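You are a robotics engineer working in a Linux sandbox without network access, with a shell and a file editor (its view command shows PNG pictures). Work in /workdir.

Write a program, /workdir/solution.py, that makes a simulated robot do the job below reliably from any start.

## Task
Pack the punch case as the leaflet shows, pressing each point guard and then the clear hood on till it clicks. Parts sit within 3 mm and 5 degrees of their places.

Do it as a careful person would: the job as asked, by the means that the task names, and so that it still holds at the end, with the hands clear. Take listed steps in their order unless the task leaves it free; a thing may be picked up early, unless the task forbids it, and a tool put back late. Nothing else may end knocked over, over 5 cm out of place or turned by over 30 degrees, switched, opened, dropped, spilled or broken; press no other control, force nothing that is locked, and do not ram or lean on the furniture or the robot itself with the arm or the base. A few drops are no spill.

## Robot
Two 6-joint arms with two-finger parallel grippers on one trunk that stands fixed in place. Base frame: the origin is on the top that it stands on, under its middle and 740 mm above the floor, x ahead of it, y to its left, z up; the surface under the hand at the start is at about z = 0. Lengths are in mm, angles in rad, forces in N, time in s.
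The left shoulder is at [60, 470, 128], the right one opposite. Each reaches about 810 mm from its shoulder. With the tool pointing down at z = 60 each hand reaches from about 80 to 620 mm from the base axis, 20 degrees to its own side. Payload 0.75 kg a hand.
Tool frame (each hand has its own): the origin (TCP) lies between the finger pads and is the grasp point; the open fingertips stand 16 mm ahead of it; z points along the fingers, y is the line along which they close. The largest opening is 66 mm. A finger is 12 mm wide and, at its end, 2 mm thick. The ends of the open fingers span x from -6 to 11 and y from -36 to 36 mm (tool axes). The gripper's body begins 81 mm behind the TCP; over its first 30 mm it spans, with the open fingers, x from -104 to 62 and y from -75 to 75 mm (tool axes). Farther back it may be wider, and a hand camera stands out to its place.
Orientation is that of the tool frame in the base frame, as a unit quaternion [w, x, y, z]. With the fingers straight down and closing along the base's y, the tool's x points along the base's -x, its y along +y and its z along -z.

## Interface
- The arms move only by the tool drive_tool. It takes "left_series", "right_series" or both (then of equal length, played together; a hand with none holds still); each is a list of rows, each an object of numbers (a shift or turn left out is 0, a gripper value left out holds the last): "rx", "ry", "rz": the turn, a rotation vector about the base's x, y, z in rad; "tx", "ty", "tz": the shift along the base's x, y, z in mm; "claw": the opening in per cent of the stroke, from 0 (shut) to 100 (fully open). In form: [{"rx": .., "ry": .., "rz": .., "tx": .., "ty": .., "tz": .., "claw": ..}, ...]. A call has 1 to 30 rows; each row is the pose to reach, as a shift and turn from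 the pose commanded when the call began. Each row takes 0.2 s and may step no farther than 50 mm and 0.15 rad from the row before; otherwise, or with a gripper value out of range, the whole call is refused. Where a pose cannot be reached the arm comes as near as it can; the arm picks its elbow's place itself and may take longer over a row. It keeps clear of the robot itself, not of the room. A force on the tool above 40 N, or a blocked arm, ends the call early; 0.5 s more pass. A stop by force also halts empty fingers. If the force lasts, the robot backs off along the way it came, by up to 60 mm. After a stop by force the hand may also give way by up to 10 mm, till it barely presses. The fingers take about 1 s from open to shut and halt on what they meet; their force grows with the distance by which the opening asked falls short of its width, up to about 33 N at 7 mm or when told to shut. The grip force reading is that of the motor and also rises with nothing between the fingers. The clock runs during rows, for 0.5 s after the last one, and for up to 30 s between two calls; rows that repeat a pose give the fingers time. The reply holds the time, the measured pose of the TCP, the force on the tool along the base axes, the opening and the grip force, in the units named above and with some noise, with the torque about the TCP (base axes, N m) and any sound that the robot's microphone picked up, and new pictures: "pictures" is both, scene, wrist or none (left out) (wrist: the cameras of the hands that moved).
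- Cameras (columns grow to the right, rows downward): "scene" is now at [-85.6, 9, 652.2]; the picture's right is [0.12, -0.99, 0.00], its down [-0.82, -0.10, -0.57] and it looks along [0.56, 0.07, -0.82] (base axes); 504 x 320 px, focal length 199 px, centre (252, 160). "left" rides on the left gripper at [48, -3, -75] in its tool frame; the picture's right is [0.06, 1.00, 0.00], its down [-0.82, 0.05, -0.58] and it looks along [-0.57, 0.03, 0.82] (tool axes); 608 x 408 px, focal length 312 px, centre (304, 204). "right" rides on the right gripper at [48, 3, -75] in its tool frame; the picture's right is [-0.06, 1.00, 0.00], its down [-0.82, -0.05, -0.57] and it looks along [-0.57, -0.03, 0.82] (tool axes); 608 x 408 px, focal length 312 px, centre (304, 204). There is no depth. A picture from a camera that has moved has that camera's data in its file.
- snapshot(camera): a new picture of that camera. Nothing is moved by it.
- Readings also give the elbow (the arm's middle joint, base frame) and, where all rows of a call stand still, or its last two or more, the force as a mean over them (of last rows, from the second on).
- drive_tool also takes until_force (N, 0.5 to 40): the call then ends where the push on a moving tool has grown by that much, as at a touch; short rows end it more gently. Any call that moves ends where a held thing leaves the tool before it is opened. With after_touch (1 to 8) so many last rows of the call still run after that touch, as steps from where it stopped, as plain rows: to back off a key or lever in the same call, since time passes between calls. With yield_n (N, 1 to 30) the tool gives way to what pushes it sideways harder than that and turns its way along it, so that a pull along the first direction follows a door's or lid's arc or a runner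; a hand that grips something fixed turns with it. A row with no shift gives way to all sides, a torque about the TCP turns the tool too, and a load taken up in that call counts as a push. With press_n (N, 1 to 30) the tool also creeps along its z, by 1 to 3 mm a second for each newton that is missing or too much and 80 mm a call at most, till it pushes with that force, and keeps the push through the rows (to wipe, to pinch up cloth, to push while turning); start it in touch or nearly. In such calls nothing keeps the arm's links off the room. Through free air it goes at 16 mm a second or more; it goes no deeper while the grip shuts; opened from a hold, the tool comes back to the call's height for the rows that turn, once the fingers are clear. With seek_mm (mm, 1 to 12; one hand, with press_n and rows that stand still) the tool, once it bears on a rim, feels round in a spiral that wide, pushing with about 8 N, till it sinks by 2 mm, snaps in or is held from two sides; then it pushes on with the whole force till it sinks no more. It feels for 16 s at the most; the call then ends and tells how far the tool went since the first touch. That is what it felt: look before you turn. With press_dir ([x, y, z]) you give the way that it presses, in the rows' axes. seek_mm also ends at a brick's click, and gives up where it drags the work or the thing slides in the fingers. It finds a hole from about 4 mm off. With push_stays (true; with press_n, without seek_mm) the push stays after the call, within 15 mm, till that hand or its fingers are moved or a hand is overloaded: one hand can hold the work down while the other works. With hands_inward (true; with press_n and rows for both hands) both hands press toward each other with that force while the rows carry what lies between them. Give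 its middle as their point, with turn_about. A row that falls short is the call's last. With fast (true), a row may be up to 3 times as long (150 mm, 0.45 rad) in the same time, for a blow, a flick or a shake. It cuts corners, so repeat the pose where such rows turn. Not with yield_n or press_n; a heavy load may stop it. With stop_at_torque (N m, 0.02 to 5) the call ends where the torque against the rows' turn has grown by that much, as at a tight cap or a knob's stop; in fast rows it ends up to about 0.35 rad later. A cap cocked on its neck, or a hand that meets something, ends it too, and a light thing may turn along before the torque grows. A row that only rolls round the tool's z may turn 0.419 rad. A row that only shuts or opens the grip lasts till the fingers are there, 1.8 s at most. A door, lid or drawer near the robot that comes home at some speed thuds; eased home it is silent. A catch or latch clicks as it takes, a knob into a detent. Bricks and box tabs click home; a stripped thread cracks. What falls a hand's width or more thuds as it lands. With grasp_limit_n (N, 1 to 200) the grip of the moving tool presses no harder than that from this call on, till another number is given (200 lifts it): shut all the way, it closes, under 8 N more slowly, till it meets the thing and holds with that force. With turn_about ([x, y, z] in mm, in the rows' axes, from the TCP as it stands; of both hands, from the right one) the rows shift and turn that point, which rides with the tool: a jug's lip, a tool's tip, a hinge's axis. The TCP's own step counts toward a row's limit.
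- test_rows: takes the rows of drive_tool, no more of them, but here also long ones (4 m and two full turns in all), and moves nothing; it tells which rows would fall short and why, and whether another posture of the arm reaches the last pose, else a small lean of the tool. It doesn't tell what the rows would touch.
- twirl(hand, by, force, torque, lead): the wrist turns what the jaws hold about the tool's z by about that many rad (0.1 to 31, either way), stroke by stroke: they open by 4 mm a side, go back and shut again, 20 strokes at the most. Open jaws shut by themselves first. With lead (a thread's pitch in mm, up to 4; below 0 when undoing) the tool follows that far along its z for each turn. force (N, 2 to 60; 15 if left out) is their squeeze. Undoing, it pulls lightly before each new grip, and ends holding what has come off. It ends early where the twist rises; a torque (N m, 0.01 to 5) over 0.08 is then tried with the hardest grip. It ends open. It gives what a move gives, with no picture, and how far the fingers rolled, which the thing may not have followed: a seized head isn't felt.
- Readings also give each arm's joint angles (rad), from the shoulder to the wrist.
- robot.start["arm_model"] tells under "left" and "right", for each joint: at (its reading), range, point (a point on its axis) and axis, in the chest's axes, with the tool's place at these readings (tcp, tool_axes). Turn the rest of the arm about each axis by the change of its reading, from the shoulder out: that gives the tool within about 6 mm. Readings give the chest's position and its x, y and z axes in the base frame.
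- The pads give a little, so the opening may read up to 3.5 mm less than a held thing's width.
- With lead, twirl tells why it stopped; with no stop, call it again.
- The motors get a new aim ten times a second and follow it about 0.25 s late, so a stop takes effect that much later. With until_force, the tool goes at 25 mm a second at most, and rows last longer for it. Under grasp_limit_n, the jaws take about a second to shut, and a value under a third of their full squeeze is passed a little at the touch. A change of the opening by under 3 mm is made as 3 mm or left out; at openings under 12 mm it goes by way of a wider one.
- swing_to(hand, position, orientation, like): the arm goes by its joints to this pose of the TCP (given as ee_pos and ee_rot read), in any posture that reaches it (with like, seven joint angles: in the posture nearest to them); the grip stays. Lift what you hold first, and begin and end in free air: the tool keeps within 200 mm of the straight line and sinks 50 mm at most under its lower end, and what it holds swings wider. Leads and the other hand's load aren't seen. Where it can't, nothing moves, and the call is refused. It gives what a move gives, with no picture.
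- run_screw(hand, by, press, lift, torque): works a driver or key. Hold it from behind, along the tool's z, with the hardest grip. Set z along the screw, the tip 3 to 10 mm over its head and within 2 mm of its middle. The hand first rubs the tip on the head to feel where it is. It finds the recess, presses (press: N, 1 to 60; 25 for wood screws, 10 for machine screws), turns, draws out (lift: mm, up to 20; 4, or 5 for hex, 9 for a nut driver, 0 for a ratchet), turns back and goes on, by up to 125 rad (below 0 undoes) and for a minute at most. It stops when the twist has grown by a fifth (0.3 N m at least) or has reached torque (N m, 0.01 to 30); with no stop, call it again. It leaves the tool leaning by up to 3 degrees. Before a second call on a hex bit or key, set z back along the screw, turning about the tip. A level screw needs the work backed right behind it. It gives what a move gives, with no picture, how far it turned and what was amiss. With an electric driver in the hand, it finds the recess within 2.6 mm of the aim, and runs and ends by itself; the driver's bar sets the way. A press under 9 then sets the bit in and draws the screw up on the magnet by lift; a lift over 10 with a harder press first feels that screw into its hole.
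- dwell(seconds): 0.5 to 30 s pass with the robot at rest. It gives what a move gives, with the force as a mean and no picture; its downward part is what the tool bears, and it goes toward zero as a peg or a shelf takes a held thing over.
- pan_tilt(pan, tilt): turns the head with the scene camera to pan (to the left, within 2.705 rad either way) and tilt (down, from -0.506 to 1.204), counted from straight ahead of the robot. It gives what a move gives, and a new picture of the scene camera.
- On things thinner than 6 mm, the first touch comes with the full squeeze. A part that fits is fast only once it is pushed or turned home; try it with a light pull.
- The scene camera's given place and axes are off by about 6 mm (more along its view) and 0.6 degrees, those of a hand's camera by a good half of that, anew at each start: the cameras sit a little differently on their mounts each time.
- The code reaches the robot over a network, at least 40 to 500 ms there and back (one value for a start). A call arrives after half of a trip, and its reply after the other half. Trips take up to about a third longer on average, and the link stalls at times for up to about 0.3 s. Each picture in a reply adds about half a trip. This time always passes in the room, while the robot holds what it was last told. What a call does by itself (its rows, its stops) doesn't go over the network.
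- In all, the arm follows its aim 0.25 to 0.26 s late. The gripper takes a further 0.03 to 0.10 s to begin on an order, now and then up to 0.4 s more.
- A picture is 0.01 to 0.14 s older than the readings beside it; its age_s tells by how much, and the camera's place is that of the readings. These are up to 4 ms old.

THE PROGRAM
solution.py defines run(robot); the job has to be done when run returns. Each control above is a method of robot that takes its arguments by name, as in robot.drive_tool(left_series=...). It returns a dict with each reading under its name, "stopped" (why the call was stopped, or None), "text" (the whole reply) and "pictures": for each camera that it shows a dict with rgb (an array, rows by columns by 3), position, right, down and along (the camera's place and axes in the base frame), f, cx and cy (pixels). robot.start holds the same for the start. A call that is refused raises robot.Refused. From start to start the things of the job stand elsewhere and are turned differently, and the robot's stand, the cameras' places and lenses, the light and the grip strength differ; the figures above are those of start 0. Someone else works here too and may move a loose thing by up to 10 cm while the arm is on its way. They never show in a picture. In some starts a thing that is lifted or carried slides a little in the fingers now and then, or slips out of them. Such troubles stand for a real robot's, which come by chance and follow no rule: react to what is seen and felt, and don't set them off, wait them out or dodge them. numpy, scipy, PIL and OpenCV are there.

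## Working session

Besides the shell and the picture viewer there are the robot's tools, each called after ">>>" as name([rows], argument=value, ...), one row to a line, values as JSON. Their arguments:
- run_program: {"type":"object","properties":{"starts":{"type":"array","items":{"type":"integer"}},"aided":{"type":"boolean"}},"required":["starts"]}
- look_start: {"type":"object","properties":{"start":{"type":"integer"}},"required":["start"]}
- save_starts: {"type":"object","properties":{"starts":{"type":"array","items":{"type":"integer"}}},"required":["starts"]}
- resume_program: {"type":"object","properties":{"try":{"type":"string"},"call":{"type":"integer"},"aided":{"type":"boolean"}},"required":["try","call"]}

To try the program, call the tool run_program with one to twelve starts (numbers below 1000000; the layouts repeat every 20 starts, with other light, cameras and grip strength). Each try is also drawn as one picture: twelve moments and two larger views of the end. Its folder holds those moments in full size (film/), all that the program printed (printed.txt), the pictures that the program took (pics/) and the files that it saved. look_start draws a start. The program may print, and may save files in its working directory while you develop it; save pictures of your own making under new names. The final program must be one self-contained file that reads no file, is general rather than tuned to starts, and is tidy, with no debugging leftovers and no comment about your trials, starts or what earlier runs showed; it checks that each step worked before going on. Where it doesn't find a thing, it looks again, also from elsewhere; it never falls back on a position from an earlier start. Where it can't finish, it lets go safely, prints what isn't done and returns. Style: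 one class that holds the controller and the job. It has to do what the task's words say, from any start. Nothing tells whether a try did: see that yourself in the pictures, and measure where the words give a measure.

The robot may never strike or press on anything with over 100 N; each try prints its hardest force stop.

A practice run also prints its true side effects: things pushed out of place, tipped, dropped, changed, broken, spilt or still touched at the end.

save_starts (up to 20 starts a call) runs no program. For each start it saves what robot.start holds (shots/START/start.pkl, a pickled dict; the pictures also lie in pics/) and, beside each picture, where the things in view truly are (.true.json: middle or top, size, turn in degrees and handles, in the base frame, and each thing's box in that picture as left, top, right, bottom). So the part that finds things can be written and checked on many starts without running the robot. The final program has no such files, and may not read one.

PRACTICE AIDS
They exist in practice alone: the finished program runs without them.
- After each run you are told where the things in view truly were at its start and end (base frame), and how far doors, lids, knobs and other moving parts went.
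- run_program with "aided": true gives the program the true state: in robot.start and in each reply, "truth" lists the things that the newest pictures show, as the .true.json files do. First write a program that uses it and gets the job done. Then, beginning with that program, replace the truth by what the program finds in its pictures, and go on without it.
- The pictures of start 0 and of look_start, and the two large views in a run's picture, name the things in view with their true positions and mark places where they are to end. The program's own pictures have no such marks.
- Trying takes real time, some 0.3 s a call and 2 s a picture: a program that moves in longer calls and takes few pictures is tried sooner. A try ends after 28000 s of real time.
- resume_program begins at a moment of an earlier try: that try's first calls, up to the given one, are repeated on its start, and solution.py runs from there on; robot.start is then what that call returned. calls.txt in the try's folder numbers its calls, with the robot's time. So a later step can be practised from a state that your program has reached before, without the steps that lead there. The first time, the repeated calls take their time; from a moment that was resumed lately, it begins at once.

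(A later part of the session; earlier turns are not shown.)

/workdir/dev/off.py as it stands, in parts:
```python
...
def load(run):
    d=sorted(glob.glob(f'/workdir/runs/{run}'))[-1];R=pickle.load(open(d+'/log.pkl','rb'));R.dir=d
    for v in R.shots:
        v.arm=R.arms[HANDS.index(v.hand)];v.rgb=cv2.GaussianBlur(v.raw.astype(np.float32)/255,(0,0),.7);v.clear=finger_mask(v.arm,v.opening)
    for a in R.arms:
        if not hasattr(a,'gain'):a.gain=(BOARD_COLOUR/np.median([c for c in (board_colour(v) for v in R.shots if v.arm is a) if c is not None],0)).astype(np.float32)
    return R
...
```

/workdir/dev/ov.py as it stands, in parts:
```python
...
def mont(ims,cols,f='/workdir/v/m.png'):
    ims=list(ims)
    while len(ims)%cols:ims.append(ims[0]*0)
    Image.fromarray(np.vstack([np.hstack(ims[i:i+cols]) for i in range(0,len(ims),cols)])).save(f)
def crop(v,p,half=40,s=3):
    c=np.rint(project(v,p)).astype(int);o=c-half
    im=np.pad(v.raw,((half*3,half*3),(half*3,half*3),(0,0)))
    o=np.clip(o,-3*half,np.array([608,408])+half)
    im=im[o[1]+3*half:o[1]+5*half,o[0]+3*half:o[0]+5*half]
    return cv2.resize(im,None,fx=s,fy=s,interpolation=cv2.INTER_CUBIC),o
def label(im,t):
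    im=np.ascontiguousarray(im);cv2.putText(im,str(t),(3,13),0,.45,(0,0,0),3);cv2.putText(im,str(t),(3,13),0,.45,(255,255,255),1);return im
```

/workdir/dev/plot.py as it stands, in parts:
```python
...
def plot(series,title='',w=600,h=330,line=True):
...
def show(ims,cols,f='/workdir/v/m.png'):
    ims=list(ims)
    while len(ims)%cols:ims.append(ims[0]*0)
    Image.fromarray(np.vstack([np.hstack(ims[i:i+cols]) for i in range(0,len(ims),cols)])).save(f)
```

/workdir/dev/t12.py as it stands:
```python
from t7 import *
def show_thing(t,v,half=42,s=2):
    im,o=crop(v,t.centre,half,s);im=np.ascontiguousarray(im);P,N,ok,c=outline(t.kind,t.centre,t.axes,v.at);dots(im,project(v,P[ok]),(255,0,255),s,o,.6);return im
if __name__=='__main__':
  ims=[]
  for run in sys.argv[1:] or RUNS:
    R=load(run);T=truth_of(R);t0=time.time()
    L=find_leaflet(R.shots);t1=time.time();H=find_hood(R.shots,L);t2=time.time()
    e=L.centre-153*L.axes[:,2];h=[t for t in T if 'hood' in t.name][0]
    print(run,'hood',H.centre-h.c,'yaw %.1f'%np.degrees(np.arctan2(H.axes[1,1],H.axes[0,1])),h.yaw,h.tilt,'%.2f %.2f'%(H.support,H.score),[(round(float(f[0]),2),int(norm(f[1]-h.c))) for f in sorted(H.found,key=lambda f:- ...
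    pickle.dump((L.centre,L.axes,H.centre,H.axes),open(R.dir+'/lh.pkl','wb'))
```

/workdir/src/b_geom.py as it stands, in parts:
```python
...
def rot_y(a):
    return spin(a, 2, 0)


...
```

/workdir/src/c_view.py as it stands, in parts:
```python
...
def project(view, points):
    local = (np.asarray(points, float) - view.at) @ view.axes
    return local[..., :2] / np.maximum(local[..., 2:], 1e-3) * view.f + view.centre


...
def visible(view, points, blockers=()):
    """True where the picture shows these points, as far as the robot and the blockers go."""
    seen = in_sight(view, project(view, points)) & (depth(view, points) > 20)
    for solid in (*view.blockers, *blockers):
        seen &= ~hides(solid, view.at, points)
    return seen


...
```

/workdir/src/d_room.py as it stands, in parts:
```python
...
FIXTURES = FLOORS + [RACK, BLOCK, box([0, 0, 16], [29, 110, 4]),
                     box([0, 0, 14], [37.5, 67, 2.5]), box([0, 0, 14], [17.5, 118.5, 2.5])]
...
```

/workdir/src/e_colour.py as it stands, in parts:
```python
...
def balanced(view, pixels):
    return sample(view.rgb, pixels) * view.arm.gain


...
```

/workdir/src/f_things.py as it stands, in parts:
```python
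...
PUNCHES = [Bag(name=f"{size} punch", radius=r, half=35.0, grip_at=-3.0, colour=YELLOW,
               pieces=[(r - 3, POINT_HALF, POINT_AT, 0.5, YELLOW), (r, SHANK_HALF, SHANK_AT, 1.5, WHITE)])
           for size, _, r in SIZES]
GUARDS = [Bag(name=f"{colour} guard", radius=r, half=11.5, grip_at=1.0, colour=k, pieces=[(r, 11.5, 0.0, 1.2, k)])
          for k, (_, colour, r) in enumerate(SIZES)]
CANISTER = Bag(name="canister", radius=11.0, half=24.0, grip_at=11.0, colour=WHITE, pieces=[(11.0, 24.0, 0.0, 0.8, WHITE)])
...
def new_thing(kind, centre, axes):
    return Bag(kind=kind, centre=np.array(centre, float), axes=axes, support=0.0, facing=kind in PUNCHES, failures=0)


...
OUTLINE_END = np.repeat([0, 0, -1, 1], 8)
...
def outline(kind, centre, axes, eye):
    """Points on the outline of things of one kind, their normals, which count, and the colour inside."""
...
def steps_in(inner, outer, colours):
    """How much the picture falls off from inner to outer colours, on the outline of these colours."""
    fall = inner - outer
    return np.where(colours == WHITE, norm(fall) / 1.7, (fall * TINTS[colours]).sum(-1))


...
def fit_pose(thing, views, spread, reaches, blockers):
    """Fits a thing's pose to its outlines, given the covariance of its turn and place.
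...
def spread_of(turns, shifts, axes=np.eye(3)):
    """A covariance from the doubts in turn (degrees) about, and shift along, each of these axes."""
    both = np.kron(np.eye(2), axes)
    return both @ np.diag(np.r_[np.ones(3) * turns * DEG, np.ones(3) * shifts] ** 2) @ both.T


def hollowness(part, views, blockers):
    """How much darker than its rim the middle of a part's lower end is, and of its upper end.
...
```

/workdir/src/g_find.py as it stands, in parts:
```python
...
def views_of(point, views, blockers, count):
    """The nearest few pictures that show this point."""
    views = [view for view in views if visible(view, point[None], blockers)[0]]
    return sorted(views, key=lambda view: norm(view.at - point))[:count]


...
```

>>> run_program(starts=[3,9,15,8])

```text
start 3: the program ran to its end; ended at 373 s after 69 calls; force stops 0; side effects: none; picture: runs/012_start3/film.png
truly, at the start (base frame, mm): small order punch middle [264.0, 217.0, 48.0], turned -90.0 degrees; small order punch middle [316.0, 265.0, 48.0], turned -90.0 degrees; medium order punch middle [264.0, 313.0, 48.0], turned -90.0 degrees; medium order punch middle [316.0, 217.0, 48.0], turned -90.0 degrees; large order punch middle [375.0, 214.0, 47.0], turned -51.0 degrees; large order punch middle [358.0, 331.0, 47.0], turned 100.0 degrees; silica gel canister middle [463.0, -76.0, 20.0], turned 108.0 degrees; red point guard middle [235.0, -29.0, 19.0], turned -124.0 degrees; red point guard middle [212.0, 12.0, 19.0], turned -177.0 degrees; yellow point guard middle [208.0, -239.0, 8.0], turned 0.0 degrees; yellow point guard middle [458.0, 84.0, 8.0], turned -67.0 degrees; green point guard middle [412.0, -247.0, 10.0], turned 1.0 degrees; green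 point guard middle [431.0, -132.0, 24.0], turned 48.0 degrees; clear case hood middle [395.0, 60.0, 53.0], turned -90.0 degrees; case foot middle [290.0, 60.0, 27.0], turned -90.0 degrees; punch case board middle [310.0, 60.0, 11.0], turned -90.0 degrees
truly, at the end (base frame, mm): small order punch middle [264.0, 217.0, 48.0], turned -90.0 degrees; small order punch middle [316.0, 265.0, 48.0], turned -90.0 degrees; medium order punch middle [264.0, 313.0, 48.0], turned -90.0 degrees; medium order punch middle [316.0, 217.0, 48.0], turned -90.0 degrees; large order punch middle [375.0, 214.0, 47.0], turned -51.0 degrees; large order punch middle [358.0, 331.0, 47.0], turned 100.0 degrees; silica gel canister middle [463.0, -76.0, 20.0], turned 108.0 degrees; red point guard middle [235.0, -29.0, 19.0], turned -124.0 degrees; red point guard middle [212.0, 12.0, 19.0], turned -177.0 degrees; yellow point guard middle [208.0, -239.0, 8.0], turned 0.0 degrees; yellow point guard middle [458.0, 84.0, 8.0], turned -67.0 degrees; green point guard middle [412.0, -247.0, 10.0], turned 1.0 degrees; green point guard middle [431.0, -132.0, 24.0], turned 48.0 degrees; clear case hood middle [395.0, 60.0, 53.0], turned -90.0 degrees; punch case leaflet middle [575.0, 60.0, 133.0], turned -90.0 degrees; punch case board middle [310.0, 60.0, 11.0], turned -90.0 degrees

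start 9: the program ran to its end; ended at 360 s after 66 calls; force stops 0; side effects: none; picture: runs/012_start9/film.png
truly, at the start (base frame, mm): small order punch middle [164.0, 167.0, 48.0], turned -90.0 degrees; small order punch middle [216.0, 215.0, 48.0], turned -90.0 degrees; medium order punch middle [164.0, 263.0, 48.0], turned -90.0 degrees; medium order punch middle [216.0, 167.0, 48.0], turned -90.0 degrees; large order punch middle [164.0, 215.0, 48.0], turned -90.0 degrees; large order punch middle [223.0, 292.0, 47.0], turned 135.0 degrees; silica gel canister middle [192.0, -202.0, 36.0], turned -122.0 degrees; red point guard middle [108.0, -155.0, 19.0], turned 75.0 degrees; red point guard middle [84.0, 38.0, 19.0], turned 85.0 degrees; yellow point guard middle [136.0, -19.0, 20.0], turned 7.0 degrees; yellow point guard middle [370.0, -125.0, 13.0], turned 23.0 degrees; green point guard middle [158.0, -148.0, 24.0], turned -15.0 degrees; green point guard middle [254.0, -125.0, 24.0], turned 70.0 degrees; clear case hood middle [279.0, 88.0, 38.0], turned -92.0 degrees; punch case leaflet middle [475.0, 10.0, 133.0], turned -90.0 degrees; case foot middle [190.0, 10.0, 27.0], turned -90.0 degrees
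truly, at the end (base frame, mm): medium order punch middle [164.0, 263.0, 48.0], turned -90.0 degrees; large order punch middle [164.0, 215.0, 48.0], turned -90.0 degrees; silica gel canister middle [192.0, -202.0, 36.0], turned -122.0 degrees; red point guard middle [108.0, -155.0, 19.0], turned 75.0 degrees; red point guard middle [84.0, 38.0, 19.0], turned 85.0 degrees; yellow point guard middle [136.0, -19.0, 20.0], turned 7.0 degrees; yellow point guard middle [370.0, -125.0, 13.0], turned 23.0 degrees; green point guard middle [137.0, -95.0, 24.0], turned -16.0 degrees; green point guard middle [254.0, -125.0, 24.0], turned 70.0 degrees; clear case hood middle [279.0, 88.0, 38.0], turned -92.0 degrees; case foot middle [190.0, 10.0, 27.0], turned -90.0 degrees; punch case board middle [210.0, 10.0, 11.0], turned -90.0 degrees; punch case leaflet middle [475.0, 10.0, 133.0], turned -90.0 degrees

start 15: the program ran to its end; ended at 421 s after 79 calls; force stops 0; side effects: none; picture: runs/012_start15/film.png
truly, at the start (base frame, mm): small order punch middle [314.0, 167.0, 48.0], turned -90.0 degrees; small order punch middle [366.0, 215.0, 48.0], turned -90.0 degrees; medium order punch middle [314.0, 263.0, 48.0], turned -90.0 degrees; medium order punch middle [366.0, 167.0, 48.0], turned -90.0 degrees; large order punch middle [314.0, 215.0, 48.0], turned -90.0 degrees; large order punch middle [402.0, 250.0, 47.0], turned 21.0 degrees; silica gel canister middle [501.0, -199.0, 24.0], turned -68.0 degrees; red point guard middle [289.0, 72.0, 19.0], turned 115.0 degrees; red point guard middle [233.0, -276.0, 19.0], turned 107.0 degrees; yellow point guard middle [266.0, 34.0, 20.0], turned 132.0 degrees; yellow point guard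 middle [461.0, -208.0, 20.0], turned 134.0 degrees; green point guard middle [406.0, -321.0, 12.0], turned 147.0 degrees; green point guard middle [391.0, -172.0, 24.0], turned -172.0 degrees; clear case hood middle [462.0, -49.0, 38.0], turned 80.0 degrees; case foot middle [340.0, 10.0, 27.0], turned -90.0 degrees; punch case board middle [360.0, 10.0, 11.0], turned -90.0 degrees
truly, at the end (base frame, mm): small order punch middle [314.0, 167.0, 48.0], turned -90.0 degrees; small order punch middle [366.0, 215.0, 48.0], turned -90.0 degrees; medium order punch middle [314.0, 263.0, 48.0], turned -90.0 degrees; medium order punch middle [366.0, 167.0, 48.0], turned -90.0 degrees; large order punch middle [314.0, 215.0, 48.0], turned -90.0 degrees; large order punch middle [402.0, 250.0, 47.0], turned 21.0 degrees; silica gel canister middle [501.0, -199.0, 24.0], turned -68.0 degrees; red point guard middle [289.0, 72.0, 19.0], turned 115.0 degrees; red point guard middle [233.0, -276.0, 19.0], turned 107.0 degrees; yellow point guard middle [266.0, 34.0, 20.0], turned 132.0 degrees; yellow point guard middle [461.0, -208.0, 20.0], turned 134.0 degrees; green point guard middle [406.0, -321.0, 12.0], turned 147.0 degrees; green point guard middle [391.0, -172.0, 24.0], turned -172.0 degrees; clear case hood middle [462.0, -49.0, 38.0], turned 80.0 degrees; punch case leaflet middle [625.0, 10.0, 133.0], turned -90.0 degrees; case foot middle [340.0, 10.0, 27.0], turned -90.0 degrees

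start 8: the program ran to its end; ended at 382 s after 72 calls; force stops 0; side effects: none; picture: runs/012_start8/film.png
truly, at the start (base frame, mm): small order punch middle [264.0, 167.0, 48.0], turned -90.0 degrees; small order punch middle [316.0, 215.0, 48.0], turned -90.0 degrees; medium order punch middle [264.0, 263.0, 48.0], turned -90.0 degrees; medium order punch middle [316.0, 167.0, 48.0], turned -90.0 degrees; large order punch middle [377.0, 197.0, 47.0], turned 74.0 degrees; large order punch middle [269.0, 341.0, 10.0], turned -178.0 degrees; silica gel canister middle [436.0, 143.0, 36.0], turned -97.0 degrees; red point guard middle [162.0, -143.0, 7.0], turned 44.0 degrees; red point guard middle [188.0, -28.0, 19.0], turned 119.0 degrees; yellow point guard middle [221.0, 17.0, 20.0], turned -145.0 degrees; yellow point guard middle [346.0, -49.0, 20.0], turned -109.0 degrees; green point guard middle [383.0, -233.0, 24.0], turned 77.0 degrees; green point guard middle [293.0, -207.0, 24.0], turned 105.0 degrees; clear case hood middle [395.0, 10.0, 53.0], turned -90.0 degrees; case foot middle [290.0, 10.0, 27.0], turned -90.0 degrees; punch case board middle [310.0, 10.0, 11.0], turned -90.0 degrees
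truly, at the end (base frame, mm): small order punch middle [264.0, 167.0, 48.0], turned -90.0 degrees; small order punch middle [316.0, 215.0, 48.0], turned -90.0 degrees; medium order punch middle [264.0, 263.0, 48.0], turned -90.0 degrees; medium order punch middle [316.0, 167.0, 48.0], turned -90.0 degrees; large order punch middle [377.0, 197.0, 47.0], turned 74.0 degrees; large order punch middle [269.0, 341.0, 10.0], turned -178.0 degrees; silica gel canister middle [436.0, 143.0, 36.0], turned -97.0 degrees; red point guard middle [162.0, -143.0, 7.0], turned 44.0 degrees; red point guard middle [188.0, -28.0, 19.0], turned 119.0 degrees; yellow point guard middle [221.0, 17.0, 20.0], turned -145.0 degrees; green point guard middle [383.0, -233.0, 24.0], turned 77.0 degrees; green point guard middle [293.0, -207.0, 24.0], turned 105.0 degrees; clear case hood middle [395.0, 10.0, 53.0], turned -90.0 degrees; case foot middle [290.0, 10.0, 27.0], turned -90.0 degrees; punch case board middle [310.0, 10.0, 11.0], turned -90.0 degrees; punch case leaflet middle [573.0, 7.0, 133.0], turned -90.0 degrees
```

```bash
cd /workdir/dev; cat > t18.py <<'E'
from t12 import *
ims=[]
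for run in sys.argv[1:]:
  R=load(run)
  for k,name,c,ax,way in R.marks:
    if 'punch' in name:continue
    v=R.shots[k];kind=[x for x in GUARDS+[CANISTER] if x.name==name][0];t=new_thing(kind,c,ax)
    fit_pose(t,[v],spread_of(2,1),(2,1),FIXTURES);d,s=hollowness(t,[v],FIXTURES);e=int(s.argmax())
    im=crop(v,t.centre,38,2)[0];im=np.uint8(255*(im/255.)**.7)
    ims.append(label(im,'%.2f %.1f s%.2f'%(d[e],s[e],t.support)))
mont(ims,10)
E
python3 t18.py 012_start3 012_start9 012_start15 012_start8; grep -h "view" ../runs/012_start3/trace.txt | tail -22 | cut -c1-100
```

```text
34 view 17 left True (56, 56) off 0.01 deg [0.08 0.02 0.01]
36 view 18 left True (142, 160) off 0.01 deg [-0.02 -0.03 -0.02]
37 view 19 right True (166, 239) off 0.02 deg [-0.04  0.02 -0.01]
39 view 20 right False (14, 16) off 0.00 deg [0. 0. 0.]
41 view 21 right False (122, 320) off 0.00 deg [0. 0. 0.]
42 view 22 right True (117, 137) off 0.02 deg [ 0.05  0.   -0.05]
45 view 23 right False (9, 12) off 0.00 deg [0. 0. 0.]
47 view 24 left True (177, 223) off 0.01 deg [-0.03 -0.   -0.  ]
49 view 25 left True (35, 41) off 0.01 deg [0.04 0.01 0.02]
50 view 26 left True (86, 97) off 0.00 deg [ 0.01 -0.02  0.03]
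51 view 27 left True (81, 92) off 0.02 deg [ 0.08 -0.   -0.07]
52 view 28 left True (65, 78) off 0.03 deg [-0.08 -0.16  0.06]
53 view 29 left True (47, 54) off 0.01 deg [-0.05  0.01  0.04]
54 view 30 right True (92, 98) off 0.01 deg [-0.02 -0.04 -0.  ]
55 view 31 right True (70, 76) off 0.01 deg [-0.03 -0.04  0.01]
56 view 32 left True (76, 89) off 0.01 deg [ 0.   -0.04 -0.02]
57 view 33 left True (62, 89) off 0.01 deg [ 0.07 -0.01  0.02]
60 view 34 right False (0, 0) off 0.00 deg [0. 0. 0.]
62 view 35 right False (13, 20) off 0.00 deg [0. 0. 0.]
65 view 36 left False (16, 16) off 0.00 deg [0. 0. 0.]
67 view 37 right False (8, 11) off 0.00 deg [0. 0. 0.]
69 view 38 right False (15, 21) off 0.00 deg [0. 0. 0.]
```

View /workdir/v/m.png

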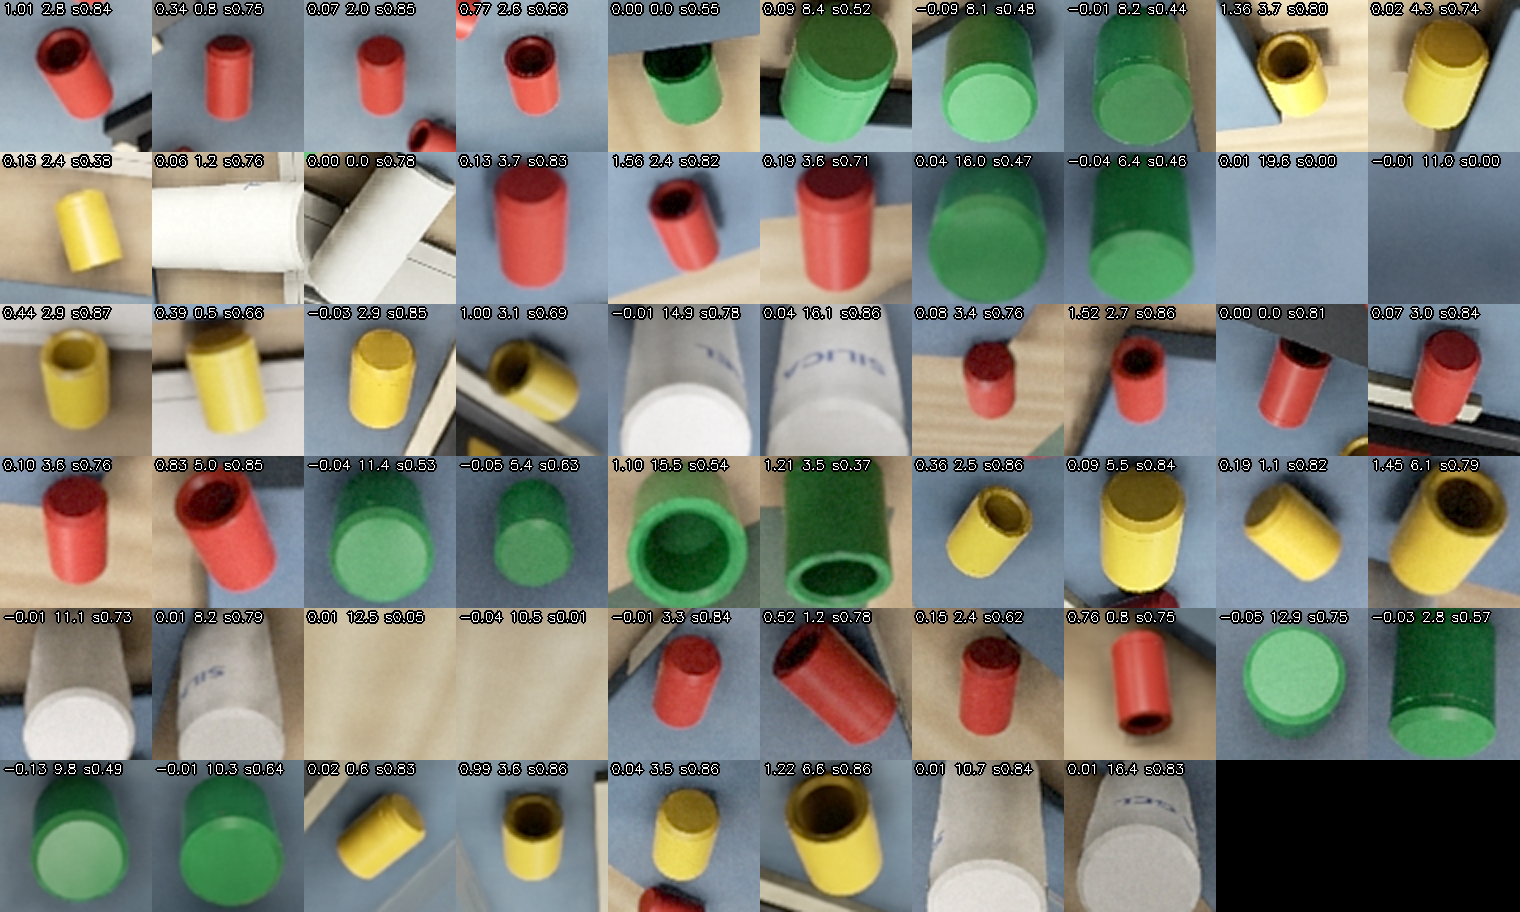

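```bash
cd /workdir/dev; grep -h "guard', array" ../runs/012_start8/trace.txt | cut -c1-330; cat > t19.py <<'E'
from t12 import *
from plot import *
import collections
D=collections.defaultdict(list);off=np.arange(-2.5,2.51,.1)
for run in ('012_start3','012_start9','012_start15','012_start8'):
  R=load(run);G=collections.defaultdict(list)
  for k,name,c,ax,way in R.marks:G[name,tuple(c)].append((R.shots[k],ax))
  for (name,c),L in G.items():
    kind=[x for x in GUARDS+PUNCHES+[CANISTER] if x.name==name][0];t=new_thing(kind,c,L[0][1]);V=[l[0] for l in L]
    fit_pose(t,V+views_of(t.centre,R.shots,FIXTURES,5),spread_of(1,1),(2,1),FIXTURES)
    if t.support<.4:continue
    if kind in GUARDS:
        d,s=hollowness(t,V,FIXTURES)
        if d[1]>d[0]+.15:t.axes=t.axes@rot_y(np.pi)
    for v in V:
        P,N,ok,col=outline(kind,t.centre,t.axes,v.at);ok=ok&visible(v,P,FIXTURES)&visible(v,P+3*N)&visible(v,P-3*N)
        rgb=balanced(v,project(v,P[:,None]+N[:,None]*off[:,None]));r=steps_in(rgb[:,:-6],rgb[:,6:],col[:,None])
        end=np.tile(OUTLINE_END,len(kind.pieces));pc=np.repeat(range(len(kind.pieces)),32)
        for i in np.nonzero(ok)[0]:D[name if kind not in PUNCHES else 'punch%d'%pc[i],end[i]].append(r[i])
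ims=[]
for n in sorted({k[0] for k in D}):ims.append(plot([(off[3:-3],np.mean(D[n,e],0)) for e in(-1,0,1) if (n,e) in D],n+' lower,side,upper',420,260))
show(ims,3)
E
python3 t19.py
```

```text
32 [('red guard', array([-101.98,  -38.04,   19.2 ]), np.float64(0.87)), ('red guard', array([-127.82, -152.04,    7.14]), np.float64(0.78)), ('green guard', array([   3.13, -216.77,   23.32]), np.float64(0.71)), ('green guard', array([  92.94, -242.8 ,   23.34]), np.float64(0.77)), ('large punch', array([ 87.08, 186.93,  46.56]
```

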